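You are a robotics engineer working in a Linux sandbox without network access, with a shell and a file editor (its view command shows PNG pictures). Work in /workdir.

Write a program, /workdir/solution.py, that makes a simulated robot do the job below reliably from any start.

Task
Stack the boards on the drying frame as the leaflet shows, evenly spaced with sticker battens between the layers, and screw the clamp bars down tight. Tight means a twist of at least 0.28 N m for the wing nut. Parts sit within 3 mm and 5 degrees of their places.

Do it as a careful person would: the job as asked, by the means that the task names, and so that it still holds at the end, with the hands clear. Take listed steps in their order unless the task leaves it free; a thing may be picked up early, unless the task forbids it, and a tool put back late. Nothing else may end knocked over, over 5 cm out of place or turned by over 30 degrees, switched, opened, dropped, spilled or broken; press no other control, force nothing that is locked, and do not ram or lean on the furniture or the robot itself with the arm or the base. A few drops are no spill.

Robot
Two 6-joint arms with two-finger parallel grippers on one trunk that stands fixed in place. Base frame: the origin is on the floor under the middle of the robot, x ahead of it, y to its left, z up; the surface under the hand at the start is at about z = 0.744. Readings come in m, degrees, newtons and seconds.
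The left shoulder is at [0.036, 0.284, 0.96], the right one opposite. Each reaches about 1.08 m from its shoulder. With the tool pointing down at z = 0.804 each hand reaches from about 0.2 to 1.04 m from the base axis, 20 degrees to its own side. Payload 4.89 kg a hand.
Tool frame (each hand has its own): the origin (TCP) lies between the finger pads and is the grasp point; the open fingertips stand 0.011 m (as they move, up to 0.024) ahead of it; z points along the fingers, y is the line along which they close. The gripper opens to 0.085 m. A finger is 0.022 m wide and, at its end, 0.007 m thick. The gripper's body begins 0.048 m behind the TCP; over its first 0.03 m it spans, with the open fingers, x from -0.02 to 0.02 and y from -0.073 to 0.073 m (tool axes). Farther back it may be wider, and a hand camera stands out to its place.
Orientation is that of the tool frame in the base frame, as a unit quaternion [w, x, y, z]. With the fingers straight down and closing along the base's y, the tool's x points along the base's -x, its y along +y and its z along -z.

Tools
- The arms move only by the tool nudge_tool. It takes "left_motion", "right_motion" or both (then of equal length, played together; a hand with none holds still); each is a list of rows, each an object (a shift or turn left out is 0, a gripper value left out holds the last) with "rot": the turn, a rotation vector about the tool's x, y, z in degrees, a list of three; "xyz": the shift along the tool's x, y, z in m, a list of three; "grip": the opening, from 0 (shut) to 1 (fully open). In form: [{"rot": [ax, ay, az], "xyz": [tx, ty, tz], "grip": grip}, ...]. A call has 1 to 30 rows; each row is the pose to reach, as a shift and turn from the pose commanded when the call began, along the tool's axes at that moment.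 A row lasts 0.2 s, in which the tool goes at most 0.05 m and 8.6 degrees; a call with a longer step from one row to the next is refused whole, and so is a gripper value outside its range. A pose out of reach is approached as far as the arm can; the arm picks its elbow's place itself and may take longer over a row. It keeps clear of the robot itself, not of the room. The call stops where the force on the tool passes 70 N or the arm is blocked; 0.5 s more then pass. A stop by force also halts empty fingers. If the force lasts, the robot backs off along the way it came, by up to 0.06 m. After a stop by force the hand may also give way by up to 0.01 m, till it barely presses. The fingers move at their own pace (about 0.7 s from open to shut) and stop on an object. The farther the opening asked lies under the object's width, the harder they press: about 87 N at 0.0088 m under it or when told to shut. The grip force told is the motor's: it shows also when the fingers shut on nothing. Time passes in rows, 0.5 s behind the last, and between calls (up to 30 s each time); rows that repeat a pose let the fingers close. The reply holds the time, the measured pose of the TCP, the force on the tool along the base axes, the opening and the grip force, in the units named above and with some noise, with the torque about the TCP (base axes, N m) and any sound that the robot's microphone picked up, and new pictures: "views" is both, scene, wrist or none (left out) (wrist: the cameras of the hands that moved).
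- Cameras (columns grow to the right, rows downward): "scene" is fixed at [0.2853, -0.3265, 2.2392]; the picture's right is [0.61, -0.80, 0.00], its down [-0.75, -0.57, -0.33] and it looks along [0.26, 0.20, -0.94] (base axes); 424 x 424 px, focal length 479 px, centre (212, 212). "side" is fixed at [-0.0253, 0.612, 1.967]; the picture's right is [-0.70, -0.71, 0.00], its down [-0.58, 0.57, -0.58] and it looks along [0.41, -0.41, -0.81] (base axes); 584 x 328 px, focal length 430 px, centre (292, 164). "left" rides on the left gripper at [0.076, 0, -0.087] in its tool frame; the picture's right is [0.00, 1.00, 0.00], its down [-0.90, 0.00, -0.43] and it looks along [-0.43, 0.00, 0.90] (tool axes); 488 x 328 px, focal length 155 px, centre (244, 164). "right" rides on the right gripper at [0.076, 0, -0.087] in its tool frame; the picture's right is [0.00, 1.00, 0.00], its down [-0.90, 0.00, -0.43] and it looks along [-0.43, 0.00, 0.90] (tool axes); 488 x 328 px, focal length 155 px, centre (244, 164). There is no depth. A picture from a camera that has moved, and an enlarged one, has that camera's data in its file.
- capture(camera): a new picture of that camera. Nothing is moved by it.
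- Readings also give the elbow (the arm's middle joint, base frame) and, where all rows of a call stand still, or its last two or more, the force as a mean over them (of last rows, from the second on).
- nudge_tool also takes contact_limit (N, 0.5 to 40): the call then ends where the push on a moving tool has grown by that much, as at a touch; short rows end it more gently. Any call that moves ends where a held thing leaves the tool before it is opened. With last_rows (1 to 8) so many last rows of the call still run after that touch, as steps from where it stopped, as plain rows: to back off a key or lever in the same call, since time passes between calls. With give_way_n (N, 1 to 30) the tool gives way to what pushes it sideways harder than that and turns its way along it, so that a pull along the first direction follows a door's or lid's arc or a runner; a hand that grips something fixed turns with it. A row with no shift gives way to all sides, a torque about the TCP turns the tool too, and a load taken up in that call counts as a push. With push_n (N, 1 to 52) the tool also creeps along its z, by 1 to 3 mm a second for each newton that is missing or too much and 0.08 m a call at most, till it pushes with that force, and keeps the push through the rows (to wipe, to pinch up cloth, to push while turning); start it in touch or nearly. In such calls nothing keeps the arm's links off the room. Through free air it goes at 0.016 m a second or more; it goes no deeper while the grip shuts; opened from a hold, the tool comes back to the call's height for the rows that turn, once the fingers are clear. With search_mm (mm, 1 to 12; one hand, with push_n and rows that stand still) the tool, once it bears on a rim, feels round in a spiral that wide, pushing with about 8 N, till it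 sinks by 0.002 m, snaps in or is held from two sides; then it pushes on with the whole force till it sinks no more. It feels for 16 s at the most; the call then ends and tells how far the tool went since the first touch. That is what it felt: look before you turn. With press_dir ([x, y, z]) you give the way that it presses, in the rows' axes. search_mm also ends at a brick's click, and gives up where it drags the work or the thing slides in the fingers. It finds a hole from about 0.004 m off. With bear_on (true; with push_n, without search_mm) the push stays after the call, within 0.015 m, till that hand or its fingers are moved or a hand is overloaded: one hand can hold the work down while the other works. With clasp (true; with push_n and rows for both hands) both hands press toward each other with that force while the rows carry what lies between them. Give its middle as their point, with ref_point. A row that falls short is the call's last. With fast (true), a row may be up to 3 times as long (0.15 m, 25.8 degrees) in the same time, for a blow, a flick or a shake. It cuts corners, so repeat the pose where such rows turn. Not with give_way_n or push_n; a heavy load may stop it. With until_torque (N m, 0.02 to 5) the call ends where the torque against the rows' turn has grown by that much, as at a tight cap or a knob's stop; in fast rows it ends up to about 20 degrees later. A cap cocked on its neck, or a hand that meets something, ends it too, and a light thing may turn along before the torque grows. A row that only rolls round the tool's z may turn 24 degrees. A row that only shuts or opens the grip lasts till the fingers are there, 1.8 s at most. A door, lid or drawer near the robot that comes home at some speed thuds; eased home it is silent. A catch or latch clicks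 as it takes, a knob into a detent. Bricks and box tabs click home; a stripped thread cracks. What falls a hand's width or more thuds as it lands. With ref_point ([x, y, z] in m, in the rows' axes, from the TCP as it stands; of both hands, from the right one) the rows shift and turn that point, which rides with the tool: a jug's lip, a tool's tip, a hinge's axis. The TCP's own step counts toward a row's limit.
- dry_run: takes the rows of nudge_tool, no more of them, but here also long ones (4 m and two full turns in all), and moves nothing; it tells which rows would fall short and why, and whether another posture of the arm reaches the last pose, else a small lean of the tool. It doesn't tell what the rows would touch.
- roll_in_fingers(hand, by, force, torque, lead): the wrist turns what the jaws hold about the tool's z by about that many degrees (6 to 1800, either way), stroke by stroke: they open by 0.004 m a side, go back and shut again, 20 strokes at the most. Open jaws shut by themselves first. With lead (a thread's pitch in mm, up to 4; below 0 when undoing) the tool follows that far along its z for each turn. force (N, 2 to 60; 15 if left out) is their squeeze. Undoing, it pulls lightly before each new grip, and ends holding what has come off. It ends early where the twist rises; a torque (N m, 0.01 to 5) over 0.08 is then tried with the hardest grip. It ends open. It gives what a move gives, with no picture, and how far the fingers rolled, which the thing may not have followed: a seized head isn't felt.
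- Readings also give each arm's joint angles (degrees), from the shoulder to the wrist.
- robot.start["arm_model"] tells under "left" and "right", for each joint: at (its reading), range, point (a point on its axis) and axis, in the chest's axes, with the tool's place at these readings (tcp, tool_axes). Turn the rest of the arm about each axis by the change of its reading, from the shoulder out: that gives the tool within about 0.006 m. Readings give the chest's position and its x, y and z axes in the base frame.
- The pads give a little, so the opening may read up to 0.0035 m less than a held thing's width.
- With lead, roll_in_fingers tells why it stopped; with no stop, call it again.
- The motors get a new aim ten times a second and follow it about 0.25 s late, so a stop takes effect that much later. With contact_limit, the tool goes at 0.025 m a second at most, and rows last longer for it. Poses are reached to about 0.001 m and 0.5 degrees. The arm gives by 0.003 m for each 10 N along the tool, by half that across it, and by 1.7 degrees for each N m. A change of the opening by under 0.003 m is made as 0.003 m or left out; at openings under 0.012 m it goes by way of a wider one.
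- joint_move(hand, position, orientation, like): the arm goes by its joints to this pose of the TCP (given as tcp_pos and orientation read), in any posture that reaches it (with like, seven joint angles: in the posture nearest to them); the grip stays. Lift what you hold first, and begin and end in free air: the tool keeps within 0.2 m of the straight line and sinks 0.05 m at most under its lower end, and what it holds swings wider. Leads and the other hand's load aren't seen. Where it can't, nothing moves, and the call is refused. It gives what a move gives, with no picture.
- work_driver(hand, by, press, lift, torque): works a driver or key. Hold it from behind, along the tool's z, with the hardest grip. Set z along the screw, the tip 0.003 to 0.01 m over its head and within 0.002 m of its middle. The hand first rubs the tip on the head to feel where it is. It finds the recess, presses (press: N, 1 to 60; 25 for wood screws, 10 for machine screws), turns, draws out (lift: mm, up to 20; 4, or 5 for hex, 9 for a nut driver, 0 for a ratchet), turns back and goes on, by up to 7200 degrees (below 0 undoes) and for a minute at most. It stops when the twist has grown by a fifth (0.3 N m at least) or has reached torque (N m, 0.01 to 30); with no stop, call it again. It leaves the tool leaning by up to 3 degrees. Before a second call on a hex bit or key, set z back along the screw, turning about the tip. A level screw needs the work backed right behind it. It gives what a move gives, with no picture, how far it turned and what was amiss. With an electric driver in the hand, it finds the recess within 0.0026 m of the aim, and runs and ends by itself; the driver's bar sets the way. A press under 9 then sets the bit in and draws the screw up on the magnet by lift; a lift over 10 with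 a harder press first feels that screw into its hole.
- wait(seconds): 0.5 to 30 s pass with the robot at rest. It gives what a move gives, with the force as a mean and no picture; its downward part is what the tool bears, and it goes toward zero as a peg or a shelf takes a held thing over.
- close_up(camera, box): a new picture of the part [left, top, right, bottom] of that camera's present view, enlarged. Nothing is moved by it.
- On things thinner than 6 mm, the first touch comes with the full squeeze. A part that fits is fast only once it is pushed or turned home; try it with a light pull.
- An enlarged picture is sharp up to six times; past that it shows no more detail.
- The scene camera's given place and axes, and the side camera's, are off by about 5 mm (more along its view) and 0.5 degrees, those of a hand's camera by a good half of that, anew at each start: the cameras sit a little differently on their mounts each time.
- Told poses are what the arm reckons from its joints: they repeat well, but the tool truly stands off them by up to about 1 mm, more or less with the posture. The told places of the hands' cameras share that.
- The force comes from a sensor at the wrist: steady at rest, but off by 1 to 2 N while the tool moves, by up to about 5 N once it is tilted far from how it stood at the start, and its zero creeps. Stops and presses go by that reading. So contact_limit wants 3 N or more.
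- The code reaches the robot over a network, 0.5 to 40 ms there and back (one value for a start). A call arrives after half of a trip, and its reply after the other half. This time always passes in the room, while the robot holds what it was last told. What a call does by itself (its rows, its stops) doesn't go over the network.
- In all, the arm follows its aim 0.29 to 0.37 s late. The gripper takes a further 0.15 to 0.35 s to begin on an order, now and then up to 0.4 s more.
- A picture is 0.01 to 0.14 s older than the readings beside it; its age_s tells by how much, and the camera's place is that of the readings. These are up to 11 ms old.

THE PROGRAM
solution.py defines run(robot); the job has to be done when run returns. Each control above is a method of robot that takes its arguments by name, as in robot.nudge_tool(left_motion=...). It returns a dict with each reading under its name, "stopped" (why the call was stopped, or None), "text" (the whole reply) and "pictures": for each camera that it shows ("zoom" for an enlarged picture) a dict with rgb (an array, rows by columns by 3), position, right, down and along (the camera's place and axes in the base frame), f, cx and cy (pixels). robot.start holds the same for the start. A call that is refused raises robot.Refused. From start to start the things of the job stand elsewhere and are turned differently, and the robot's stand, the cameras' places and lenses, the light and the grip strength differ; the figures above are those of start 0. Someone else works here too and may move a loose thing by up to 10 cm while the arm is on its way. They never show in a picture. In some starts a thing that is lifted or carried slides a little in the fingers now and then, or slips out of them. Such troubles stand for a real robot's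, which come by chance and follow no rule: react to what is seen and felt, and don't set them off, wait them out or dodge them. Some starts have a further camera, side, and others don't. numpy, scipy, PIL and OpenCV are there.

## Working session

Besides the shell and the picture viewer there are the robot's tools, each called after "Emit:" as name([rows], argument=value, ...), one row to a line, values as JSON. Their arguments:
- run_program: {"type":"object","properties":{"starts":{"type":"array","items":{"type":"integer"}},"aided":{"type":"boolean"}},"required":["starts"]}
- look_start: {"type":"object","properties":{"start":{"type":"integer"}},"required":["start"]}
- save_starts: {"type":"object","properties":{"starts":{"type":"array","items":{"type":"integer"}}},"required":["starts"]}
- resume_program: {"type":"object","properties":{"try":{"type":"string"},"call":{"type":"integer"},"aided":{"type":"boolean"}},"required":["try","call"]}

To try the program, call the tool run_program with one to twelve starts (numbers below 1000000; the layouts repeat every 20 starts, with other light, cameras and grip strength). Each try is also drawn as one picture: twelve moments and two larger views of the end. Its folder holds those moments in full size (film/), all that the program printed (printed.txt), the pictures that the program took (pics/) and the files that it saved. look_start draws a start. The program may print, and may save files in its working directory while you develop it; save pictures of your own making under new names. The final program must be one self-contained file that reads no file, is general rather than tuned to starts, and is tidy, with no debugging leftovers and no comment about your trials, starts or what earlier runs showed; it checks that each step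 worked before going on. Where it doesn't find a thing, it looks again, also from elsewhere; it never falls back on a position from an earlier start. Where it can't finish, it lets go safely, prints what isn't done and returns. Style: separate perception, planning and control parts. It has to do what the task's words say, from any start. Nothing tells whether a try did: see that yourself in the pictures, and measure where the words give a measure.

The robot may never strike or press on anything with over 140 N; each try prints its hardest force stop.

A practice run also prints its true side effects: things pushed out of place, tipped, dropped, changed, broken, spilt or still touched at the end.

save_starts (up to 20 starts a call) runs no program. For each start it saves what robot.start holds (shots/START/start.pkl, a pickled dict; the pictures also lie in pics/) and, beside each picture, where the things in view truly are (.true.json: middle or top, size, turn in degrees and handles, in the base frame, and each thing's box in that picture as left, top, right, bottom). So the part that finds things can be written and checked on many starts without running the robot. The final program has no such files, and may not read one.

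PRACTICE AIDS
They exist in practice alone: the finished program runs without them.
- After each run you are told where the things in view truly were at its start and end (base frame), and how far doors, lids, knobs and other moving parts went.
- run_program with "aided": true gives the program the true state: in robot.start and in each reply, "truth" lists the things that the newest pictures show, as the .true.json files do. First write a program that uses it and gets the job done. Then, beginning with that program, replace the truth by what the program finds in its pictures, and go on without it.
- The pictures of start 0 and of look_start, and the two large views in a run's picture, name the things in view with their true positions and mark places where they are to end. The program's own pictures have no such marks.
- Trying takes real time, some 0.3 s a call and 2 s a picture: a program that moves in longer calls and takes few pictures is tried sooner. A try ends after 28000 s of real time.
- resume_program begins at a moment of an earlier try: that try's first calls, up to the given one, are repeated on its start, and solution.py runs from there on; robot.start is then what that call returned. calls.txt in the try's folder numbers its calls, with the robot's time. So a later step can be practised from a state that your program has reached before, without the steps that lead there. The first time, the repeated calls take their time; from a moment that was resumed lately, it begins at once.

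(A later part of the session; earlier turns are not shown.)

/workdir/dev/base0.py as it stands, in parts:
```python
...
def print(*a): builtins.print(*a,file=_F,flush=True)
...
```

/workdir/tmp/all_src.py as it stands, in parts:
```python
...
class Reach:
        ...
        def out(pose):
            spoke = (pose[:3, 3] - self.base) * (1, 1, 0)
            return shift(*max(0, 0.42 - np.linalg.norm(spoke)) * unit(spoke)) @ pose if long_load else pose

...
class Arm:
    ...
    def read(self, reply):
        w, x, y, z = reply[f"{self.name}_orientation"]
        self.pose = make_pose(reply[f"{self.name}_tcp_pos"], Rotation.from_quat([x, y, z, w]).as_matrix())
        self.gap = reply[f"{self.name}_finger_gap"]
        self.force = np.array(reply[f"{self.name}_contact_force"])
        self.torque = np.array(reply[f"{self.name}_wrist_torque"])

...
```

View /workdir/start0/pics/000_scene.png

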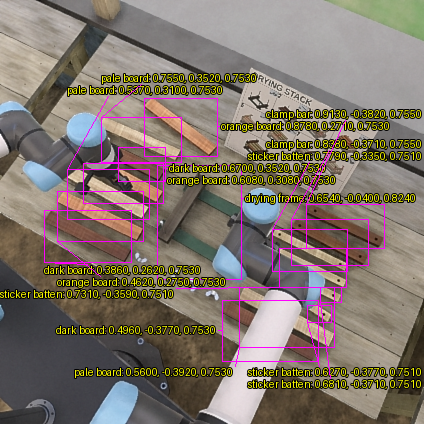

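```bash
cd /workdir && ls runs | tail -30; cat dev/S dev/L dev/tw.py dev/pic.py dev/rv.py dev/replay.py dev/ed.py dev/calls.py; ls runs/026_start114
```

```text
010_start33
010_start34
010_start35
010_start39
010_start53
011_start2
012_start2
013_start2
014_start2
015_start2
016_start2
017_start2
018_start2
019_start2
020_start2
021_start2
022_start2
023_start0
023_start1
023_start4
023_start5
024_start2
025_start14
025_start7
025_start8
025_start9
026_start107
026_start109
026_start114
026_start119
#!/bin/bash
# S runprefix : key events
for d in /workdir/runs/$1*; do echo "== $(basename $d)"; grep -a "SETBACK\|GIVEUP\|DROPPED\|leant\|crack\|REFUSED\|Error\|no entry\|END\|thud\|passed 70\|blocked" $d/out.txt | sed 's/np.float64//g; s/  */ /g' | cut -c1-${2:-130} | head -${3:-14}; tail -1 $d/printed.txt | cut -c1-120; done
#!/bin/bash
# L run from to [width]
awk -v a=$2 -v b=$3 '{n=substr($1,2)+0} n>=a&&n<=b' /workdir/runs/$1/out.txt | grep -v "${SKIP:-would fall short\|RESULT}" | sed 's/np.float64//g; s/  */ /g' | cut -c1-${4:-170}
import sys,re,numpy as np
for run in sys.argv[1:]:
    on=False
    for l in open(f'/workdir/runs/{run}/out.txt'):
        if 'TIGHTEN' in l: on=True; print('\n'+l.strip(),end=' '); last=None; tot=0
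        if not on: continue
        if 'nut on rod' in l or ' frame ' in l or 'SETBACK' in l: print(re.sub(r'\s+',' ',l.split('s]',1)[1]),end='')
        m=re.search(r'(stroke \d+|twist) (-?[\d\.]+) \[(.*?)\] \[(.*?)\] ([\d\.]+)',l)
        if m:
            a=float(m[2]); T=float(m[4].split()[2]); g=float(m[5])
            print(f'|{a:.0f}:{T*100:.0f}' if m[1][0]=='s' else f'{T*100:.0f}',end=' ' if g<0.0235 else f'(g{g*1e3:.0f}) ')
#!/usr/bin/env python3
# pic.py run cols width index...   (index = call count as in out.txt; the close_up at or before it)
import sys,pickle,glob,cv2,numpy as np
run=glob.glob(f'/workdir/runs/{sys.argv[1]}')[0]; cols,w=int(sys.argv[2]),int(sys.argv[3])
_,R=pickle.load(open(run+'/rec.pkl','rb')); F=sorted(glob.glob(run+'/pics/*_zoom.png'),key=lambda f:int(f.split('/')[-1].split('_')[0]))
idx=[i+1 for i,r in enumerate(R) if r[0]=='close_up' and not isinstance(r[2],str)]
F=F[-len(idx):]; ims=[]
for a in sys.argv[4:]:
    ks=[k for k,i in enumerate(idx) if int(a.split('-')[0])<=i<=int(a.split('-')[1])] if '-' in a else [max(k for k,i in enumerate(idx) if i<=int(a))]
    for k in ks:
        im=cv2.imread(F[k]); im=cv2.resize(im,None,fx=w/im.shape[1],fy=w/im.shape[1],interpolation=cv2.INTER_CUBIC); cv2.putText(im,str(idx[k]),(2,14),0,0.5,(0,255,255)); ims.append(im)
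h=max(i.shape[0] for i in ims); out=np.zeros((h*-(-len(ims)//cols),w*cols,3),np.uint8)
for n,i in enumerate(ims): out[n//cols*h:n//cols*h+i.shape[0],n%cols*w:n%cols*w+i.shape[1]]=i
cv2.imwrite('/workdir/tmp/a.png',out)
exec(open('/workdir/dev/off.py').read())
import re
def log(*a): print(*a)
def delta(a,b):
    d=inverse(a)@b; return f'{np.round(d[:3,3]*1000,1)}mm {np.round(rotation_vector(d),2)}deg'
class Run:
    def __init__(s,name):
        s.dir=f'/workdir/runs/{name}'; s.S,s.R=pickle.load(open(s.dir+'/rec.pkl','rb')); s.out=open(s.dir+'/out.txt').read().split('\n')
        F=sorted(glob.glob(s.dir+'/pics/*_zoom.png'),key=lambda f:int(f.split('/')[-1].split('_')[0]))
        idx=[i+1 for i,r in enumerate(s.R) if r[0]=='close_up' and not isinstance(r[2],str)]
        s.F=dict(zip(idx,F[-len(idx):])); s.corr={'scene':np.eye(4)}
        for l in s.out:
            if 'calibrated' in l:
                a=[np.array(x.split(),float) for x in re.findall(r'\[([-\d\. e]+)\]',l)]
                s.corr[l.split()[3]]=shift(*a[1])@turn(*a[2]); s.table=a[0][2]
                s.frame=Body(FRAME,shift(*a[0])@turn(z=float(re.findall(r'\] (-?[\d\.]+) \[',l)[0])))
    def tool(s,call,h=None):
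        n,k,r=s.R[call-1]; h=h or k['camera']
        while f'{h}_tcp_pos' not in r: call-=1; r=s.R[call-1][2]
        w,x,y,z=r[f'{h}_orientation']; return make_pose(r[f'{h}_tcp_pos'],Rotation.from_quat([x,y,z,w]).as_matrix()),r[f'{h}_finger_gap']
    def view(s,call):
        n,k,r=s.R[call-1]; p=dict(r['pictures']['zoom']); p['rgb']=cv2.imread(s.F[call])[:,:,::-1]; h=k['camera']; sc=[]
        if h!='scene': t,g=s.tool(call); sc=[Body(jaws_shape(round(g,3)),t)]
        return View(p,s.corr[h],sc)
    def lines(s,pat): return [(int(l[1:].split()[0]),l) for l in s.out if re.search(pat,l)]
#!/usr/bin/env python3
"""replay.py RUN CALL : replays a run with its own solution.py up to a call and saves the job's state to tmp/state.pkl"""
import sys,pickle,glob,cv2,importlib.util,io,gc
class Stop(BaseException): pass
class Replay:
    replaying=True
    class Refused(Exception): pass
    def __init__(s,run,upto=10**9,live=None):
        s.start,s.R=pickle.load(open(run+'/rec.pkl','rb')); s.n=0; s.k=0; s.upto=upto; s.live=live
        if live: s.Refused=live.Refused; s.replaying=False
        s.F=sorted(glob.glob(run+'/pics/*_zoom.png'),key=lambda f:int(f.split('/')[-1].split('_')[0]))
        s.F=s.F[-sum(r[0]=='close_up' and not isinstance(r[2],str) for r in s.R):]
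    def __getattr__(s,name):
        def f(**k):
            if s.n>=min(s.upto,len(s.R)):
                if s.live: return getattr(s.live,name)(**k)
                raise Stop()
            n,_,r=s.R[s.n]; s.n+=1
            assert n==name,(s.n,n,name)
            if isinstance(r,str): raise s.Refused(r)
            if n=='close_up':
                r=dict(r); r['pictures']={'zoom':dict(r['pictures']['zoom'],rgb=cv2.imread(s.F[s.k])[:,:,::-1].copy())}; s.k+=1
            return r
        return f
def replay(run,call,source=None,out=None):
    spec=importlib.util.spec_from_file_location('old',source or run+'/solution.py'); m=importlib.util.module_from_spec(spec); sys.modules['old']=m; spec.loader.exec_module(m)
    m._OUT=out or io.StringIO(); jobs=[]
    init=m.Job.__init__
    def spy(self,robot): jobs.append(self); init(self,robot)
    m.Job.__init__=spy
    try: m._run(m._Rec(Replay(run,call)))
    except Stop: pass
    return m,jobs[0]
if __name__=='__main__':
    run=glob.glob('/workdir/runs/'+sys.argv[1])[0]; call=int(sys.argv[2])
    m,job=replay(run,call)
    b=job.bench
    S=dict(start=Replay(run).start,frame=b.frame.pose,table=b.table,loose=[(x.kind.name,x.pose) for x in b.loose],strays=[(x.kind.name,x.pose) for x in b.strays],
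           filled=[(m.SLOTS.index(s),x.pose) for s,x in b.filled.items()],
           corr={c.name:c.correction for c in [job.scout.scene]+[a.camera for a in job.rig.arms]},aims={a.name:a.aim for a in job.rig.arms},
           tints={k.name:v for k,v in job.scout.palette.tints.items()},table_top=b.outline)
    pickle.dump(S,open('/workdir/tmp/state.pkl','wb')); print(m._OUT.getvalue()[-600:])
def sub(f,a,b):
    f='/workdir/'+f; s=open(f).read(); assert s.count(a)==1,(f,a,s.count(a)); open(f,'w').write(s.replace(a,b))
def between(f,a,b,new):
    f='/workdir/'+f; s=open(f).read(); assert s.count(a)==1,(f,a,s.count(a)); i=s.index(a); j=s.index(b,i) if b else len(s); open(f,'w').write(s[:i]+new+s[j:])
#!/usr/bin/env python3
import sys,pickle,glob,numpy as np
np.set_printoptions(precision=4,suppress=True,linewidth=220)
run=glob.glob(f'/workdir/runs/{sys.argv[1]}')[0]; _,R=pickle.load(open(run+'/rec.pkl','rb'))
for i in range(int(sys.argv[2]),int(sys.argv[3])+1):
    n,k,r=R[i-1]
    if n!='nudge_tool' or isinstance(r,str): print(i,n,r if isinstance(r,str) else ''); continue
    h='left' if 'left_motion' in k else 'right'; rows=k[h+'_motion']
    print(i,h,len(rows),{a:np.round(b,4).tolist() for a,b in {**rows[0],**rows[-1]}.items()},{a:b for a,b in k.items() if 'motion' not in a and a!='ref_point'},'p',np.array(r[h+'_tcp_pos']),'F',r[h+'_contact_force'],'T',r[h+'_wrist_torque'],'gap',r[h+'_finger_gap'],r[h+'_gripper_force'],(r['stopped'] or '')[:30])
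calls.txt
film
film.png
out.txt
pics
printed.txt
rec.pkl
solution.py
```

```bash
cd /workdir && python3 dev/tw.py 026_start114 | cut -c1-900; echo; ls runs/02[0-4]*/out.txt; 
```

```text
[790 1381s] TIGHTEN 15 right  frame 0.82 0.85 [ 0.2 -0.2 0. ]mm [ 0. 0. -0.01]deg  nut on rod 0.98 [-0.8 -0.9 0.3]mm [ 0. 0. -0.28]deg |64:3 |90:5 |-33:4 |27:6 |89:4 |-35:2 |26:4 |87:5 |-36:7 |25:8 |86:1 |-85:-2(g24) 0 -1 1 7 16 18 -2(g31) 2 9 -1(g24) |-68:33 0(g24) 22 23 24 0 5 14 21 46 -1 |-53:41 0(g31) 21 27 28 0 0(g31) -1(g30) 9 58 -2(g29)  SETBACK the fingers are not beside the nut's wings [ 0.7354 -0.0762 0.9522] 
[854 1535s] TIGHTEN 15 right  frame 0.81 0.81 [-0. -0.2 0. ]mm [0. 0. 0.01]deg  nut on rod 0.99 [-0.2 0. 0.1]mm [0. 0. 1.01]deg |-38:38 -1(g30) 74 4 2 10 17 74 -1(g24) 7 21 |-27:45 0(g30) 74 8 -2(g31) 70 0(g30) 20 81 0(g31) 11 |-17:37 0(g29) 61 -1(g31) 50 0(g31) 50 51 47 54 19 |-10:67 12 17 -1(g31) 45 52 57 62 44 49 57 |-3:45 0(g30) 66 12 51 48 56 59 58 61 59 |3:36 10 44 59 60 63 54 57 56 58 61 |9:35 15 60 57 63 54 55 64 59 62 76 |14:45 48 70 80 
[945 1636s] TIGHTEN 16 right  frame 0.87 0.89 [0.1 0.9 0. ]mm [ 0. 0. -0.02]deg  nut on rod 1.0 [-0.2 -0.1 -0. ]mm [ 0. 0. -0.71]deg |82:-1 -1 -2 -1 0 7 8 9 8 9 11 |-70:37 -1 -1 -2 6 8 9 14 18 12 11 |-31:34 -2(g29) -1 0 -1 -1 5 10 11 10 12 |-15:10 10 10 12 12 12 14 19 20 13 13 |20:12 24 23 13 11 11 11 11 13 12 13 |36:22 0(g28) -1(g31) -1 -1 2 10 12 12 13 13 |90:2 |-34:18 |27:18 |88:25 |-60:26 -2(g25) -1 -1 2 10 17 21 33 0(g31) -1 |-42:40 0(g31) 0 0 5 14 45 -1(g24) 0 8 13 |-29:40 -1(g24) -1 5 12 -1 -1 8 16 55 0(g24) |-12:40 -1 8 20 58 -1(g25) 14 62 -1 16 63 |2:1(g24) 49 47 49 49 2 -2(g24) 0(g29) -1(g26) 73 8 |12:48 17 -1(g29) 79 -1(g30) 14 -1(g31) 52 14 84 12 |20:68 -1(g30) -1(g31) 45 16 48 57 55 0(g31) 49 15 |27:82 -1(g24) 9 1(g29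) 13 16 -1(g30) 58 58 -1(g26) 87 |39:35(g24) 62(g24) 68(g24) 55 
[1123 1868s] TIGHTEN 17 left  frame 0.78 0.77 [-0.5 -0.5 0. ]mm [ 0. 0. -0.43]deg  nut on rod 0.98 [-0. -1.2 0.1]mm [0. 0. 0.88]deg |-26:4 |35:4 |90:4 |-33:4 |28:6 |89:4 |-35:2 |26:4 |87:6 |-36:13 |25:19 |40:10 17 21 21 20 18 22 22 21 24 22 |55:15 23 25 24 23 24 23 28 26 25 24 |67:15 24 24 24 25 27 29 26 26 26 32 |80:19 29 30 29 30 30 30 31 31 31 30 |-84:43 8 18 70 11 17 61 77 73 
[1207 2040s] TIGHTEN 18 left  frame 0.85 0.83 [0. 0.3 0. ]mm [0. 0. 0.14]deg  nut on rod 0.97 [-0. -1.1 0.2]mm [ 0. 0. -0.34]deg |-58:8 |3:10 |64:7 |90:10 |-34:7 |27:12 |89:10 |-35:13 |26:4 |54:49 -1 1 0 0 2 -2(g30) -2 -2 -2 1 |68:36 0(g30) -1 -1 4 10 21 24 32 31 33 |80:14 32 36 31 38 35 36 33 35 51 -1(g24) |-85:48 57 1 1 11 59 0 1 11 19 63 |-70:33 0 4 0 1 12 60 0(g25) 10 18 67 |-57:15 52 56 4 16 69 5 16 70 -3(g25) 19 |-47:50 74 0(g29) 9 23 75 7 10 6 -1(g30) 10 |-39:63 -1(g31) 17 78 0(g27) 46 0(g30) 59 1(g30) 83 0(g24) |-31:79 1(g26) 91 26(g24) 67 68 
[1326 2227s] TIGHTEN 15 right  frame 0.8 0.84 [ 0.8 -0.3 0. ]mm [0. 0. 0.03]deg  nut on rod 0.98 [-0.7 0.6 -0.3]mm [0. 0. 4.36]deg |13:49 71 71 
[1341 2262s] TIGHTEN 16 right  frame 0.9 0.91 [0. 0.1 0. ]mm [0. 0. 0.13]deg  nut on rod 0.97 [ 0.6 0.7 -0.5]mm [0. 0. 3.97]deg |40:37 0 9 18 27 67 4 14 66 -3(g25) 6 |52:40 -1 14 72 -3(g30) 72 -3(g29) -4(g30) 78 -2(g31) 76 |64:18(g24) 54 58 60 57 55 -2(g27) 21(g24) 54 57 58 |70:36 13 -2(g26) 50 55 54 55 -3 46 -3(g31) 53 |76:71 45 
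[1397 2330s] TIGHTEN 17 left  frame 0.81 0.88 [-0.1 0. 0. ]mm [ 0. 0. -0.25]deg  nut on rod 0.99 [-1.1 0.3 0.3]mm [0. 0. 3.43]deg |-78:46 60 79 72 
[1413 2367s] TIGHTEN 18 left  frame 0.86 0.84 [-0.6 0.5 0. ]mm [ 0. 0. -0.05]deg  nut on rod 0.97 [-1. 0.4 -0.7]mm [0. 0. 3.43]deg |-28:52 73 72  frame 0.88 0.9 [ 0.9 -0.3 0. ]mm [0. 0. 0.08]deg 

runs/020_start2/out.txt
runs/021_start2/out.txt
runs/022_start2/out.txt
runs/023_start0/out.txt
runs/023_start1/out.txt
runs/023_start4/out.txt
runs/023_start5/out.txt
runs/024_start2/out.txt
```

```bash
cd /workdir && grep -a -n "TIGHTEN" runs/026_start114/out.txt | head -3; python3 dev/calls.py 026_start114 $(grep -a "TIGHTEN" runs/026_start114/out.txt | head -1 | sed 's/\[\([0-9]*\).*/\1/') $(grep -a "TIGHTEN" runs/026_start114/out.txt | sed -n 2p | sed 's/\[\([0-9]*\).*/\1/') | cut -c1-260
```

```text
371:[790 1381s] TIGHTEN 15 right
427:[854 1535s] TIGHTEN 15 right
538:[945 1636s] TIGHTEN 16 right
790 left 4 {'xyz': [0.0, -0.0, -0.028], 'rot': [0.0, 0.0, 0.0]} {} p [0.5077 0.1286 0.9545] F [-1.2, -1.5, 0.4] T [0.2, -0.19, -0.02] gap 0.0549 0.2 
791 left 27 {'xyz': [-0.613, 0.3448, -0.1939], 'rot': [0.0619, 0.0916, 77.8087]} {} p [0.3007 0.8004 1.1494] F [-0.1, -0.7, 0.5] T [0.11, -0.03, -0.01] gap 0.0549 0.2 
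792 right 30 {'xyz': [-0.406, 0.6626, 0.0498], 'rot': [0.021, 0.0018, 0.0]} {} p [ 0.7027 -0.136   1.0966] F [0.3, -0.4, 0.8] T [0.07, 0.04, -0.01] gap 0.0543 0.0 
793 right 6 {'xyz': [0.0283, 0.1132, 0.0055], 'rot': [0.0019, -0.0018, 0.0]} {} p [ 0.6735 -0.0231  1.0916] F [0.3, -0.8, -0.3] T [0.12, 0.03, 0.01] gap 0.0543 0.0 
794 right 1 {'grip': 1.0} {} p [ 0.6735 -0.023   1.0916] F [0.1, -1.0, 0.1] T [0.16, -0.01, -0.01] gap 0.0852 0.1 
795 close_up 
796 close_up 
797 right 9 {'xyz': [-0.0612, -0.0526, 0.1404], 'rot': [0.0456, 0.0054, -13.3021], 'grip': 0.6376} {} p [ 0.7352 -0.0749  0.9514] F [0.4, -1.1, 0.7] T [0.17, 0.05, 0.01] gap 0.0543 0.1 
798 right 8 {'xyz': [0.0001, -0.0006, 0.0253], 'rot': [0.0201, 0.0254, 0.0628]} {'contact_limit': 5.0} p [ 0.7353 -0.0749  0.9257] F [0.4, -0.4, 0.9] T [0.08, 0.04, 0.0] gap 0.0543 0.1 
799 right 1 {'grip': 0.2471} {} p [ 0.7353 -0.0749  0.9257] F [0.4, -0.2, 1.0] T [0.05, 0.05, 0.01] gap 0.0212 0.1 
800 right 29 {'rot': [0.0, 0.0, 60.9], 'xyz': [0.0, 0.0, 0.0002]} {'until_torque': np.float64(0.41)} p [ 0.7353 -0.0753  0.9255] F [0.4, 0.0, 1.2] T [-0.01, 0.04, 0.03] gap 0.0216 0.6 
801 right 13 {'rot': [0.0, 0.0, 25.7145], 'xyz': [0.0, 0.0, 0.0001]} {'until_torque': np.float64(0.39)} p [ 0.7352 -0.0757  0.9253] F [-0.2, 0.0, -0.6] T [-0.09, 0.04, 0.05] gap 0.022 1.3 
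802 right 10 {'grip': 0.6376, 'rot': [0.0, 0.0, -184.0], 'xyz': [0.0, 0.0, 0.0]} {} p [ 0.7353 -0.0752  0.9255] F [0.5, 0.5, 0.0] T [-0.06, 0.08, 0.0] gap 0.0549 0.0 
803 right 1 {'grip': 0.2471} {} p [ 0.7353 -0.0752  0.9257] F [0.1, -0.8, 0.5] T [0.1, 0.03, 0.0] gap 0.0208 0.5 
804 right 29 {'rot': [0.0, 0.0, 60.9], 'xyz': [0.0, 0.0, 0.0002]} {'until_torque': np.float64(0.42)} p [ 0.7353 -0.0753  0.9253] F [-2.8, -0.5, -0.5] T [0.01, 0.04, 0.04] gap 0.0212 0.9 
805 right 29 {'rot': [0.0, 0.0, 60.9], 'xyz': [0.0, 0.0, 0.0002]} {'until_torque': np.float64(0.38)} p [ 0.7353 -0.0752  0.9251] F [-1.7, 1.5, -0.2] T [0.11, 0.04, 0.06] gap 0.0212 0.9 
806 right 29 {'rot': [0.0, 0.0, 60.9], 'xyz': [0.0, 0.0, 0.0002]} {'until_torque': np.float64(0.36)} p [ 0.7353 -0.0758  0.9248] F [-2.5, -2.8, 0.7] T [0.08, 0.06, 0.04] gap 0.0212 1.9 
807 right 10 {'grip': 0.6376, 'rot': [0.0, 0.0, -184.0], 'xyz': [0.0, 0.0, 0.0]} {} p [ 0.7355 -0.0755  0.9248] F [0.7, 0.7, 0.3] T [-0.08, 0.07, 0.0] gap 0.0543 0.2 
808 right 1 {'grip': 0.2471} {} p [ 0.7355 -0.0755  0.9248] F [1.2, 0.6, 0.3] T [-0.07, 0.16, 0.01] gap 0.0212 0.0 
809 right 29 {'rot': [0.0, 0.0, 60.9], 'xyz': [0.0, 0.0, 0.0002]} {'until_torque': np.float64(0.41)} p [ 0.7349 -0.0751  0.9245] F [-0.7, -0.9, -0.4] T [0.15, 0.09, 0.02] gap 0.0216 0.8 
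810 right 29 {'rot': [0.0, 0.0, 60.9], 'xyz': [0.0, 0.0, 0.0002]} {'until_torque': np.float64(0.39999999999999997)} p [ 0.7346 -0.0747  0.9243] F [-1.1, 1.7, -0.5] T [0.07, 0.05, 0.04] gap 0.0216 0.5 
811 right 29 {'rot': [0.0, 0.0, 60.9], 'xyz': [0.0, 0.0, 0.0002]} {'until_torque': np.float64(0.38)} p [ 0.735  -0.0755  0.924 ] F [0.5, 0.0, 0.0] T [-0.06, 0.13, 0.05] gap 0.022 1.5 
812 right 10 {'grip': 0.6376, 'rot': [0.0, 0.0, -184.0], 'xyz': [0.0, 0.0, 0.0]} {} p [ 0.7356 -0.0752  0.9241] F [-0.4, 0.2, 0.4] T [-0.01, -0.07, 0.0] gap 0.0549 0.1 
813 right 1 {'grip': 0.2471} {} p [ 0.7356 -0.0752  0.9241] F [-0.6, 0.0, 0.2] T [0.01, -0.09, 0.0] gap 0.0208 0.1 
814 right 29 {'rot': [0.0, 0.0, 60.9], 'xyz': [0.0, 0.0, 0.0002]} {'until_torque': np.float64(0.42)} p [ 0.7343 -0.0756  0.9238] F [-2.9, -1.0, 0.0] T [-0.04, 0.18, 0.07] gap 0.0212 1.5 
815 right 29 {'rot': [0.0, 0.0, 60.9], 'xyz': [0.0, 0.0, 0.0002]} {'until_torque': np.float64(0.35)} p [ 0.7344 -0.0748  0.9235] F [-1.9, 1.4, -0.4] T [0.11, 0.09, 0.08] gap 0.022 2.2 
816 right 29 {'rot': [0.0, 0.0, 60.9], 'xyz': [0.0, 0.0, 0.0002]} {'until_torque': np.float64(0.33999999999999997)} p [ 0.7359 -0.0754  0.9237] F [0.7, -0.5, 0.5] T [0.09, 0.08, 0.01] gap 0.0231 1.0 
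817 right 10 {'grip': 0.6376, 'rot': [0.0, 0.0, -184.0], 'xyz': [0.0, 0.0, 0.0]} {} p [ 0.7358 -0.0753  0.9237] F [0.7, 0.2, -0.7] T [0.0, 0.08, -0.01] gap 0.054 0.1 
818 right 1 {'grip': 0.2471} {} p [ 0.7358 -0.0753  0.9237] F [0.8, 0.0, -0.4] T [0.02, 0.1, -0.02] gap 0.0212 0.0 
819 right 29 {'rot': [0.0, 0.0, 60.9], 'xyz': [0.0, 0.0, 0.0002]} {'until_torque': np.float64(0.42)} p [ 0.7349 -0.0759  0.9237] F [0.5, -0.4, 0.1] T [0.07, 0.06, -0.02] gap 0.0237 0.1 stopped in row 8 (right hand):
820 right 1 {'rot': [0.0, 0.0, 1.2], 'xyz': [0.0, 0.0, 0.0]} {} p [ 0.735  -0.076   0.9237] F [1.2, -0.2, -0.1] T [0.04, 0.16, 0.0] gap 0.0208 0.0 
821 right 1 {'rot': [0.0, 0.0, 1.2], 'xyz': [0.0, 0.0, 0.0]} {} p [ 0.735  -0.076   0.9237] F [0.7, -0.7, 0.0] T [0.13, 0.08, -0.01] gap 0.0208 0.0 
822 right 1 {'rot': [0.0, 0.0, 1.2], 'xyz': [0.0, 0.0, 0.0]} {} p [ 0.735  -0.076   0.9237] F [0.8, -0.4, 0.6] T [0.03, 0.1, 0.01] gap 0.0212 0.4 
823 right 1 {'rot': [0.0, 0.0, 1.2], 'xyz': [0.0, 0.0, 0.0]} {} p [ 0.7349 -0.0761  0.9237] F [0.9, -0.6, 0.2] T [0.06, 0.13, 0.07] gap 0.0216 1.2 
824 right 1 {'rot': [0.0, 0.0, 1.2], 'xyz': [0.0, 0.0, 0.0]} {} p [ 0.735  -0.0761  0.9237] F [1.4, -0.6, 0.0] T [0.03, 0.15, 0.16] gap 0.0224 2.7 
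825 right 1 {'rot': [0.0, 0.0, 1.2], 'xyz': [0.0, 0.0, 0.0]} {} p [ 0.735  -0.0761  0.9237] F [1.3, -0.1, 0.6] T [0.0, 0.17, 0.18] gap 0.0224 3.3 
826 right 1 {'rot': [0.0, 0.0, 1.2], 'xyz': [0.0, 0.0, 0.0]} {} p [ 0.7351 -0.0763  0.9236] F [0.7, 0.3, -0.4] T [-0.03, 0.09, -0.02] gap 0.0312 0.6 
827 right 1 {'rot': [0.0, 0.0, 1.2], 'xyz': [0.0, 0.0, 0.0]} {} p [ 0.7351 -0.0763  0.9236] F [0.0, 0.0, -1.2] T [-0.01, 0.06, 0.02] gap 0.0216 1.0 
828 right 1 {'rot': [0.0, 0.0, 1.2], 'xyz': [0.0, 0.0, 0.0]} {} p [ 0.7351 -0.0763  0.9236] F [0.1, -0.4, -1.0] T [0.02, 0.02, 0.09] gap 0.022 1.5 
829 right 1 {'rot': [0.0, 0.0, 1.2], 'xyz': [0.0, 0.0, 0.0]} {} p [ 0.7349 -0.0764  0.9236] F [0.1, 0.2, -0.2] T [0.0, 0.0, -0.01] gap 0.0237 0.0 
830 right 29 {'rot': [0.0, 0.0, 60.9], 'xyz': [0.0, 0.0, 0.0002]} {'until_torque': np.float64(0.42)} p [ 0.7351 -0.0765  0.9237] F [0.4, -0.4, -0.4] T [-0.03, 0.03, 0.33] gap 0.0212 13.8 stopped in row 5 (right hand):
831 right 1 {'rot': [0.0, 0.0, 0.96], 'xyz': [0.0, 0.0, 0.0]} {} p [ 0.735  -0.0765  0.9237] F [0.7, -0.3, -0.7] T [0.06, 0.09, 0.0] gap 0.0244 1.4 stopped in row 1 (right hand):
832 right 1 {'rot': [0.0, 0.0, 1.2], 'xyz': [0.0, 0.0, 0.0]} {} p [ 0.735  -0.0765  0.9237] F [1.3, -0.2, -0.3] T [0.01, 0.2, 0.22] gap 0.0224 3.2 
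833 right 1 {'rot': [0.0, 0.0, 1.2], 'xyz': [0.0, 0.0, 0.0]} {} p [ 0.735  -0.0765  0.9237] F [0.4, -0.9, 0.6] T [0.14, 0.07, 0.23] gap 0.0224 3.1 
834 right 1 {'rot': [0.0, 0.0, 1.2], 'xyz': [0.0, 0.0, 0.0]} {} p [ 0.735  -0.0765  0.9237] F [0.0, -0.6, 0.8] T [0.08, -0.01, 0.24] gap 0.0227 3.5 
835 right 1 {'rot': [0.0, 0.0, 1.2], 'xyz': [0.0, 0.0, 0.0]} {} p [ 0.735  -0.0766  0.9239] F [0.4, 0.4, 0.4] T [-0.04, 0.02, 0.0] gap 0.0208 0.3 stopped in row 1 (right hand):
836 right 1 {'rot': [0.0, 0.0, 1.2], 'xyz': [0.0, 0.0, 0.0]} {} p [ 0.735  -0.0766  0.9238] F [0.5, -0.1, -0.3] T [0.01, 0.05, 0.05] gap 0.0216 1.2 
837 right 1 {'rot': [0.0, 0.0, 1.2], 'xyz': [0.0, 0.0, 0.0]} {} p [ 0.7349 -0.0766  0.9238] F [-0.3, -0.7, -1.3] T [0.08, -0.01, 0.14] gap 0.022 2.2 
838 right 1 {'rot': [0.0, 0.0, 1.2], 'xyz': [0.0, 0.0, 0.0]} {} p [ 0.7349 -0.0766  0.9238] F [-0.3, -1.1, -0.1] T [0.16, -0.03, 0.21] gap 0.0224 3.3 
839 right 1 {'rot': [0.0, 0.0, 1.2], 'xyz': [0.0, 0.0, 0.0]} {} p [ 0.7348 -0.0766  0.9239] F [1.0, 0.6, 0.5] T [-0.03, 0.18, 0.46] gap 0.02 25.0 
840 right 1 {'rot': [0.0, 0.0, 0.6], 'xyz': [0.0, 0.0, 0.0]} {} p [ 0.7349 -0.0767  0.924 ] F [0.4, 0.3, 0.7] T [-0.03, 0.05, -0.01] gap 0.0224 1.4 stopped in row 1 (right hand):
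841 right 29 {'rot': [0.0, 0.0, 60.9], 'xyz': [0.0, 0.0, 0.0002]} {'until_torque': np.float64(0.42)} p [ 0.7348 -0.0768  0.9239] F [0.9, -1.3, 0.1] T [0.11, 0.13, 0.41] gap 0.0224 16.3 stopped in row 4 (right hand):
842 right 1 {'rot': [0.0, 0.0, 0.72], 'xyz': [0.0, 0.0, 0.0]} {} p [ 0.7348 -0.0767  0.924 ] F [0.6, 0.0, 0.4] T [0.01, 0.07, 0.0] gap 0.0308 0.0 stopped in row 1 (right hand):
843 right 1 {'rot': [0.0, 0.0, 1.2], 'xyz': [0.0, 0.0, 0.0]} {} p [ 0.7347 -0.0767  0.924 ] F [0.6, 0.3, 0.5] T [-0.01, 0.12, 0.21] gap 0.0224 3.9 
844 right 1 {'rot': [0.0, 0.0, 1.2], 'xyz': [0.0, 0.0, 0.0]} {} p [ 0.7347 -0.0767  0.924 ] F [1.0, 0.4, 0.3] T [-0.07, 0.13, 0.27] gap 0.0224 3.9 
845 right 1 {'rot': [0.0, 0.0, 1.14], 'xyz': [0.0, 0.0, 0.0]} {} p [ 0.7347 -0.0767  0.924 ] F [0.7, -0.1, 0.2] T [0.02, 0.1, 0.28] gap 0.0227 4.0 
846 right 1 {'rot': [0.0, 0.0, 1.11], 'xyz': [0.0, 0.0, 0.0]} {} p [ 0.7346 -0.0769  0.9241] F [0.8, -0.1, -0.9] T [0.03, 0.1, 0.0] gap 0.022 0.2 
847 right 1 {'rot': [0.0, 0.0, 1.2], 'xyz': [0.0, 0.0, 0.0]} {} p [ 0.7346 -0.077   0.924 ] F [0.6, 0.4, -0.2] T [-0.04, 0.08, 0.0] gap 0.0308 0.1 
848 right 1 {'rot': [0.0, 0.0, 1.2], 'xyz': [0.0, 0.0, 0.0]} {} p [ 0.7346 -0.077   0.9241] F [1.5, 0.0, 0.2] T [0.01, 0.2, -0.01] gap 0.03 0.0 
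849 right 1 {'rot': [0.0, 0.0, 1.2], 'xyz': [0.0, 0.0, 0.0]} {} p [ 0.7346 -0.077   0.9242] F [1.0, 0.1, -0.4] T [-0.04, 0.1, 0.09] gap 0.022 1.7 
850 right 1 {'rot': [0.0, 0.0, 1.2], 'xyz': [0.0, 0.0, 0.0]} {} p [ 0.7343 -0.0772  0.9241] F [-1.1, -2.0, 0.1] T [0.09, 0.21, 0.58] gap 0.0204 26.5 
851 right 1 {'rot': [0.0, 0.0, 0.6], 'xyz': [0.0, 0.0, 0.0]} {} p [ 0.7352 -0.0768  0.9242] F [0.4, 0.1, -0.5] T [0.0, 0.04, -0.02] gap 0.0289 1.3 stopped in row 1 (right hand):
852 right 2 {'rot': [0.0, 0.0, -15.0], 'xyz': [0.0, 0.0, 0.0]} {} p [ 0.735  -0.077   0.9244] F [0.4, -0.5, 0.0] T [0.08, 0.04, 0.0] gap 0.0212 0.1 
853 right 1 {'grip': 0.6376} {} p [ 0.735  -0.0769  0.9244] F [0.0, -0.4, -0.2] T [0.06, -0.03, -0.01] gap 0.0543 0.1 
854 right 4 {'xyz': [0.0, 0.0, -0.028], 'rot': [0.0, 0.0, 0.0]} {} p [ 0.7354 -0.0762  0.9522] F [1.0, -1.0, -0.3] T [0.14, 0.13, -0.02] gap 0.0543 0.0 
```

```bash
cd /workdir && SKIP="would fall short\|RESULT\|still there\|touch\|frame " dev/L 025_start8 30 330 150 | head -90
```

```text
[34 64s] calibrated left 0.8782690680073724 [0.5184 0.0004 0.7301] 81.79919794957921 [-0.001 0.0018 -0.0042] [-0.304 -0.1579 0.1513]
[40 74s] loose [('win', [0.3, -0.14]), ('win', [0.3, 0.14]), ('win', [0.28, -0.05]), ('win', [0.28, 0.06]), ('ora', [0.39, 0.36]), ('ora', [0.52, 0.39
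[40 74s] SLOT 0 dark board
[42 90s] inspect dark board [0.6067 0.3386 0.7301] -> [0.6075 0.3385 0.7301] 88.6 0.31 True
[43 90s] grasp 0.02 left [0.05 0. 0.0282] [ 0. -0. -1.] 0.056 room 0.0063 roll 102
[49 100s] load 1.0 1.0 [-0.3 -0.2 -0. ]mm [-0.01 0.22 0.16]deg gap 0.042
[51 102s] load 0.98 1.0 [-0.1 -0.1 0.6]mm [ 0. -0.04 0.04]deg gap 0.042
[53 106s] load 0.95 1.0 [ 0. 0.3 -0.6]mm [-0.02 -0.26 -0.06]deg gap 0.042
[57 113s] load 1.0 1.0 [-0. -0.1 -0. ]mm [ 0.01 -0.09 0.05]deg gap 0.042
[60 118s] seat 0.0004 [-0.2 0.6 -0.6] [ 0.07 -0.01 0.01] [-0.5 -0.2 -0.4]mm [-0.02 0.09 0.16]deg
[65 125s] SLOT 1 dark board
[75 149s] inspect dark board [ 0.2447 -0.3457 0.7301] -> [ 0.2447 -0.3458 0.7301] 86.9 0.3 True
[92 149s] grasp 8.2 right [ 0.05 -0.005 0.0302] [-0.2246 0.0124 -0.9744] 0.056 room 0.0009 roll 90
[98 164s] load 0.9 0.75 [ 0.1 0.2 -1.1]mm [-0.05 1.18 0.09]deg gap 0.0436
[100 166s] load 0.92 0.69 [-0.1 0.1 -0.8]mm [-0.04 -1.06 -0.09]deg gap 0.0436
[102 170s] load 0.89 0.66 [ 0.4 0.1 -0.9]mm [-0.03 -0.61 -0.1 ]deg gap 0.0436
[106 177s] load 0.83 0.64 [ 0.2 -0.1 0.4]mm [-0.01 0.41 0.05]deg gap 0.0436
[110 183s] seat 0.0021 [-0.6 0.4 0. ] [-0.12 -0.02 -0.06] [ 0.4 0.4 -2.1]mm [0.34 0.08 0.11]deg
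[111 183s] load 0.93 0.72 [-0.8 0.2 0.4]mm [-0.03 0.12 -0.05]deg gap 0.0436
[116 190s] SLOT 2 dark board
[135 236s] inspect dark board [0.3058 0.3565 0.7301] -> [0.306 0.3566 0.7301] 87.2 0.22 True
[139 236s] grasp 3.14 left [-0.05 -0.0019 0.0281] [-0.0871 0.0042 -0.9962] 0.056 room 0.01 roll -83
[145 251s] load 0.96 0.94 [-0.9 0.1 -0.9]mm [-0.04 -0.08 -0.06]deg gap 0.0428
[147 253s] load 0.98 1.0 [0.4 0.1 0.3]mm [-0.05 0.25 0.03]deg gap 0.0428
[148 254s] ~ stopped in row 4 (left hand): the held thing left the tool; the commanded pose is now the measured one
[148 254s] SETBACK the dark board slipped out of the fingers [0.3049 0.306 0.9434]
[155 262s] DROPPED [0.3047 0.3561 0.9144] (148, 155)
[155 262s] SLOT 2 dark board
[159 267s] inspect dark board [0.3047 0.3561 0.7301] -> [0.2988 0.3499 0.7301] 79.0 0.22 True
[163 267s] grasp 2.52 left [-0.05 -0.0019 0.0281] [-0.0856 0.0166 -0.9962] 0.056 room 0.018 roll -77
[169 278s] load 0.88 0.82 [-0.5 0.1 -0.5]mm [-0.02 -0.29 -0.04]deg gap 0.0428
[171 280s] load 1.0 1.0 [ 0.1 -0.4 0.3]mm [-0.01 0.39 0.06]deg gap 0.0428
[173 284s] load 0.96 0.93 [0.9 0.6 0.6]mm [-0.07 1.82 -0.34]deg gap 0.0428
[177 291s] load 0.98 0.93 [-0.4 -0.5 -0.1]mm [-0. -1.7 0.32]deg gap 0.0428
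[179 292s] load 0.97 0.88 [-0.4 -0.2 0.6]mm [-0.02 -0.19 0.03]deg gap 0.0428
[182 297s] seat 0.0017 [-0.7 0.7 2.8] [-0.09 0.03 0.01] [-0.2 0. -1.7]mm [-0.37 -0.17 -0.26]deg
[187 304s] SLOT 3 sticker batten
[191 317s] inspect sticker batten [ 0.5129 -0.3124 0.7301] -> [ 0.5131 -0.3124 0.7301] 86.5 0.32 True
[193 317s] grasp 2.83 right [0.025 0. 0.0271] [ 0. -0. -1.] 0.031 room 0.0006 roll 93
[199 332s] load 0.87 0.9 [-0.1 -0. 0.7]mm [-0. 0.24 -0.19]deg gap 0.024
[200 334s] ~ stopped in row 5 (right hand): the held thing left the tool; the commanded pose is now the measured one
[200 334s] SETBACK the sticker batten slipped out of the fingers [ 0.5149 -0.287 0.7967]
[207 343s] DROPPED [ 0.5133 -0.3127 0.7706] (200, 207)
[207 343s] SLOT 3 sticker batten
[209 345s] inspect sticker batten [ 0.5133 -0.3127 0.7301] -> [ 0.5543 -0.3405 0.7301] 85.0 0.29 True
[211 348s] inspect sticker batten [ 0.5543 -0.3405 0.7301] -> [ 0.5545 -0.3406 0.7301] 85.0 0.29 True
[212 348s] grasp 0.01 right [0.025 0. 0.0271] [ 0. -0. -1.] 0.038 room 0.0056 roll 92
[218 360s] load 0.93 1.0 [-0.4 0.2 0.6]mm [-0.03 0.27 -0.04]deg gap 0.024
[220 362s] load 1.0 1.0 [ 0. -0.1 0.2]mm [ 0.02 0.48 -0.11]deg gap 0.024
[222 366s] load 1.0 1.0 [0.4 0.1 0.5]mm [-0.01 0.05 0.02]deg gap 0.024
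[226 369s] load 1.0 1.0 [-0.6 0.1 0.3]mm [-0.03 0.67 0.03]deg gap 0.024
[230 380s] seat 0.0027 [-1. -0.1 4.4] [-0.15 -0.43 -0.05] [ 0.1 0.2 -2.7]mm [ 0. -0.78 0.03]deg
[231 380s] load 0.61 0.47 [ 5.5 0.1 -0.3]mm [-0.01 -2.34 0.11]deg gap 0.024
[233 384s] load 1.0 1.0 [-5.4 0. -0.7]mm [-0.01 1.46 -0.1 ]deg gap 0.024
[235 386s] load 1.0 1.0 [-0.1 -0.1 0.3]mm [0.01 0.36 0.02]deg gap 0.024
[239 389s] load 1.0 1.0 [ 0.3 -0.2 0.7]mm [0.01 0.2 0.05]deg gap 0.024
[243 399s] seat 0.0015 [-0.7 0.2 3. ] [-0.08 -0.45 0.03] [-0.4 -0.1 -1.5]mm [-0.03 -0.8 0.08]deg
[248 407s] SLOT 4 sticker batten
[250 411s] inspect sticker batten [ 0.4618 -0.3191 0.7301] -> [ 0.4615 -0.3193 0.7301] 91.0 0.33 True
[251 411s] grasp 0.01 right [ 0.025 -0. 0.0271] [ 0. 0. -1.] 0.038 room 0.0157 roll 88
[255 418s] SETBACK the fingers met something beside the sticker batten [ 0.462 -0.2944 0.7711]
[255 418s] SLOT 4 sticker batten
[258 422s] inspect sticker batten [ 0.4615 -0.3193 0.7301] -> [ 0.4615 -0.3193 0.7301] 91.0 0.33 True
[260 422s] grasp 0.52 right [0.045 0. 0.0271] [ 0. 0. -1.] 0.038 room 0.0153 roll 91
[267 434s] load 1.0 1.0 [-0. 0.3 0.3]mm [-0.02 -0.08 -0.11]deg gap 0.024
[269 436s] load 1.0 1.0 [0.2 0.2 0.1]mm [-0.02 0.21 -0.05]deg gap 0.024
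[271 440s] load 1.0 1.0 [-0.1 -0. -0.1]mm [-0. -0.16 -0.01]deg gap 0.024
[275 443s] load 1.0 1.0 [-0.5 -0.2 -0.2]mm [ 0.02 0.4 -0.02]deg gap 0.024
[279 453s] seat 0.0 [-0.1 0. -0.3] [0.01 0. 0. ] [-0.2 -0.1 -0. ]mm [-0.15 -0.35 0.16]deg
[284 460s] SLOT 5 orange board
[288 473s] inspect orange board [0.3875 0.3585 0.7301] -> [0.3876 0.3588 0.7301] 88.4 0.55 True
[290 473s] grasp 0.83 left [0.05 0. 0.0282] [ 0. -0. -1.] 0.049 room 0.0027 roll 114
[296 483s] load 1.0 1.0 [-0. 0.2 0.9]mm [-0.01 0.18 0. ]deg gap 0.042
[298 484s] load 1.0 1.0 [-0.2 -0.2 0.5]mm [ 0.03 0.23 -0.05]deg gap 0.042
[300 489s] load 1.0 1.0 [ 0. -0. -0.7]mm [ 0. -0.32 -0.04]deg gap 0.042
[304 495s] load 0.96 1.0 [-0.3 0.1 1.7]mm [-0.02 0.27 -0.01]deg gap 0.042
[307 500s] seat 0.0019 [-0.3 0.5 3. ] [-0.22 0.1 -0.01] [-0.3 -0. -1.9]mm [-0.16 -0.34 0.08]deg
[312 506s] SLOT 6 orange board
[314 510s] inspect orange board [0.7549 0.3091 0.7301] -> [0.7548 0.3084 0.7301] 85.3 0.54 True
[315 510s] grasp 0.01 left [ 0.05 -0. 0.0282] [ 0. -0. -1.] 0.056 room 0.0094 roll 101
[321 520s] load 1.0 1.0 [-0.2 0.2 0.7]mm [-0.01 -0.13 -0.24]deg gap 0.042
[323 522s] load 1.0 1.0 [ 0.2 0.2 -0.1]mm [-0.02 0.28 -0.08]deg gap 0.042
[325 526s] load 1.0 1.0 [-0.4 -0. 0.9]mm [ 0.01 -0.27 0.02]deg gap 0.042
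[329 532s] load 1.0 1.0 [ 0.4 -0.2 0.8]mm [ 0.04 0.72 -0.05]deg gap 0.042
```

```bash
cd /workdir && python3 - <<'E'
import re,glob,numpy as np
for d in sorted(glob.glob('runs/0*')):
    try: L=open(d+'/out.txt').read().split('\n')
    except: continue
    n=0; ev=[]; first=False; kind=''
    for l in L:
        if 'SLOT' in l: kind=l.split('SLOT')[1].strip()
        if ' grasp ' in l: n+=1; first=True
        m=re.search(r'\[(\d+) (\d+)s\]\s+load ([\d\.]+) ([\d\.]+) \[(.*?)\]mm \[(.*?)\]deg',l)
        if m:
            t=np.array(m[5].split(),float); r=np.array(m[6].split(),float)
            if not first and (np.abs(t).max()>1.5 or (np.abs(r).max()>1.5 and 'nut' not in kind)): ev.append(f'{kind[:6]}@{m[1]}:{t.tolist()}{np.round(r,0).tolist()}')
            first=False
        if 'DROPPED' in l or 'left the tool' in l: ev.append('DROP '+l[:12])
    if n: print(d[5:],n,ev[:6])
E
```

```text
012_start2 6 []
013_start2 16 []
014_start2 1 ['DROP [14 742s]   ']
015_start2 3 []
016_start2 3 []
017_start2 14 ['16 win@228:[-1.7, 0.3, -0.1][0.0, 5.0, -1.0]']
018_start2 2 ['@278:[1.2, -0.0, 0.1][0.0, -4.0, 0.0]', '@283:[-0.8, 0.1, 0.1][0.0, 4.0, 0.0]']
019_start2 1 ['@55:[1.3, 0.0, -0.1][0.0, -4.0, 0.0]', '@72:[-0.7, -0.2, -0.4][0.0, 3.0, 0.0]', '@83:[-1.0, 0.0, -0.1][0.0, 3.0, 0.0]', '@93:[0.6, 0.0, 0.0][0.0, -3.0, -0.0]', '@111:[-1.3, 0.1, -0.0][0.0, 4.0, 0.0]', '@128:[1.4, 0.4, -0.1][0.0, -5.0, -0.0]']
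021_start2 8 ['17 win@151:[1.6, 0.0, 0.2][-0.0, -5.0, 0.0]']
023_start0 26 ['2 dark@111:[0.3, -0.5, -0.8][0.0, 2.0, -0.0]', '3 stic@147:[-1.9, -0.1, 1.0][-0.0, 0.0, -0.0]', '7 oran@318:[0.2, -0.1, 1.8][-0.0, -1.0, 0.0]', '10 pal@346:[0.4, -0.2, 1.7][0.0, -0.0, -0.0]', '11 pal@368:[-1.4, -0.2, 6.6][-0.0, -1.0, 0.0]', '11 pal@372:[1.3, -0.0, -2.8][0.0, 3.0, 0.0]']
023_start1 3 ['2 dark@120:[7.5, 0.3, 5.5][-1.0, -9.0, 1.0]', '2 dark@127:[4.3, -0.5, -0.3][-0.0, -1.0, -1.0]']
023_start4 23 ['5 oran@193:[-0.4, -0.1, 1.6][0.0, 0.0, -0.0]', '10 pal@323:[-0.9, -0.0, 2.2][0.0, 0.0, -0.0]', '11 pal@348:[1.5, -0.1, 3.0][0.0, 3.0, 0.0]', '11 pal@352:[-1.2, -0.1, -0.9][-0.0, -3.0, -0.0]', '12 pal@377:[-1.2, 0.4, 3.1][-0.0, -4.0, 0.0]', '12 pal@381:[0.8, 0.1, -1.3][-0.0, 4.0, -0.0]']
023_start5 26 ['4 stic@178:[-0.9, -0.3, 8.9][-0.0, 7.0, 0.0]', '4 stic@181:[0.7, -0.0, -0.8][-0.0, -3.0, 0.0]', '4 stic@185:[-0.0, -0.1, -1.7][-0.0, -1.0, 0.0]', '10 pal@352:[-0.5, -0.0, 2.1][0.0, 0.0, 0.0]', '12 pal@401:[1.5, 0.1, 2.4][-0.0, 3.0, 0.0]', '12 pal@405:[-1.1, 0.1, -0.5][-0.0, -3.0, -0.0]']
024_start2 9 []
025_start14 41 ['3 stic@141:[-0.2, 0.4, 3.3][-0.0, -1.0, -0.0]', '4 stic@245:[-0.8, 0.6, 7.3][0.0, 6.0, -0.0]', '4 stic@247:[1.1, 0.0, -0.8][0.0, -3.0, -0.0]', '4 stic@267:[-0.5, -0.2, -2.2][0.0, 5.0, -0.0]', '5 oran@323:[0.2, -0.2, 2.0][0.0, -0.0, 0.0]', '8 stic@458:[-0.6, 0.4, 4.8][0.0, 2.0, -0.0]']
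025_start7 59 ['0 dark@67:[0.1, 0.1, -1.0][-0.0, -2.0, -0.0]', '2 dark@122:[-0.4, -0.2, 0.9][0.0, -2.0, 0.0]', '5 oran@203:[0.5, -0.3, -2.0][0.0, -3.0, -0.0]', '10 pal@342:[-0.7, 0.3, 1.7][-0.0, -0.0, -0.0]', '12 pal@396:[-1.7, -0.3, 2.1][-0.0, -3.0, -0.0]', '12 pal@400:[1.2, 0.6, -1.3][-0.0, 3.0, 0.0]']
025_start8 12 ['DROP [148 254s]  ', 'DROP [155 262s] D', '2 dark@173:[0.9, 0.6, 0.6][-0.0, 2.0, -0.0]', '2 dark@177:[-0.4, -0.5, -0.1][-0.0, -2.0, 0.0]', 'DROP [200 334s]  ', 'DROP [207 343s] D']
025_start9 10 ['2 dark@224:[-3.9, -0.9, -1.5][0.0, -2.0, 0.0]', '5 oran@327:[0.5, -0.2, -2.3][-0.0, 0.0, 0.0]', '5 oran@333:[-0.1, 0.0, 1.7][-0.0, 0.0, -0.0]', '5 oran@353:[0.3, -0.2, -1.9][-0.0, -1.0, 0.0]', '5 oran@359:[0.2, -0.2, 1.8][-0.0, 0.0, -0.0]', '5 oran@366:[0.5, -0.1, -2.1][-0.0, -0.0, -0.0]']
026_start107 22 ['5 oran@191:[0.8, -0.0, -2.5][0.0, -4.0, -0.0]', '5 oran@193:[0.1, 0.1, -2.1][0.0, -1.0, -0.0]', '9 stic@295:[-0.2, -0.2, -0.5][0.0, -2.0, -0.0]', '11 pal@354:[1.6, 0.1, 2.5][0.0, 3.0, -0.0]', '11 pal@358:[-0.9, -0.2, -1.8][-0.0, -3.0, 0.0]']
026_start109 7 ['2 dark@125:[0.9, 0.5, 0.5][-0.0, 2.0, -0.0]', '2 dark@129:[-1.0, -0.6, -0.3][0.0, -2.0, 0.0]', '3 stic@155:[-0.2, -0.1, -1.7][0.0, 1.0, -0.0]']
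026_start114 26 ['DROP [831 1509s] ', 'DROP [835 1513s] ', 'DROP [840 1518s] ', 'DROP [842 1520s] ', 'DROP [851 1531s] ', 'DROP [863 1552s] ']
026_start119 23 ['11 pal@354:[-1.6, -1.7, 5.8][0.0, -1.0, -0.0]', '11 pal@358:[1.4, 1.0, -1.9][-0.0, 3.0, 0.0]', 'DROP [892 1598s] ', 'DROP [896 1603s] ', 'DROP [905 1612s] ', 'DROP [909 1616s] ']
```

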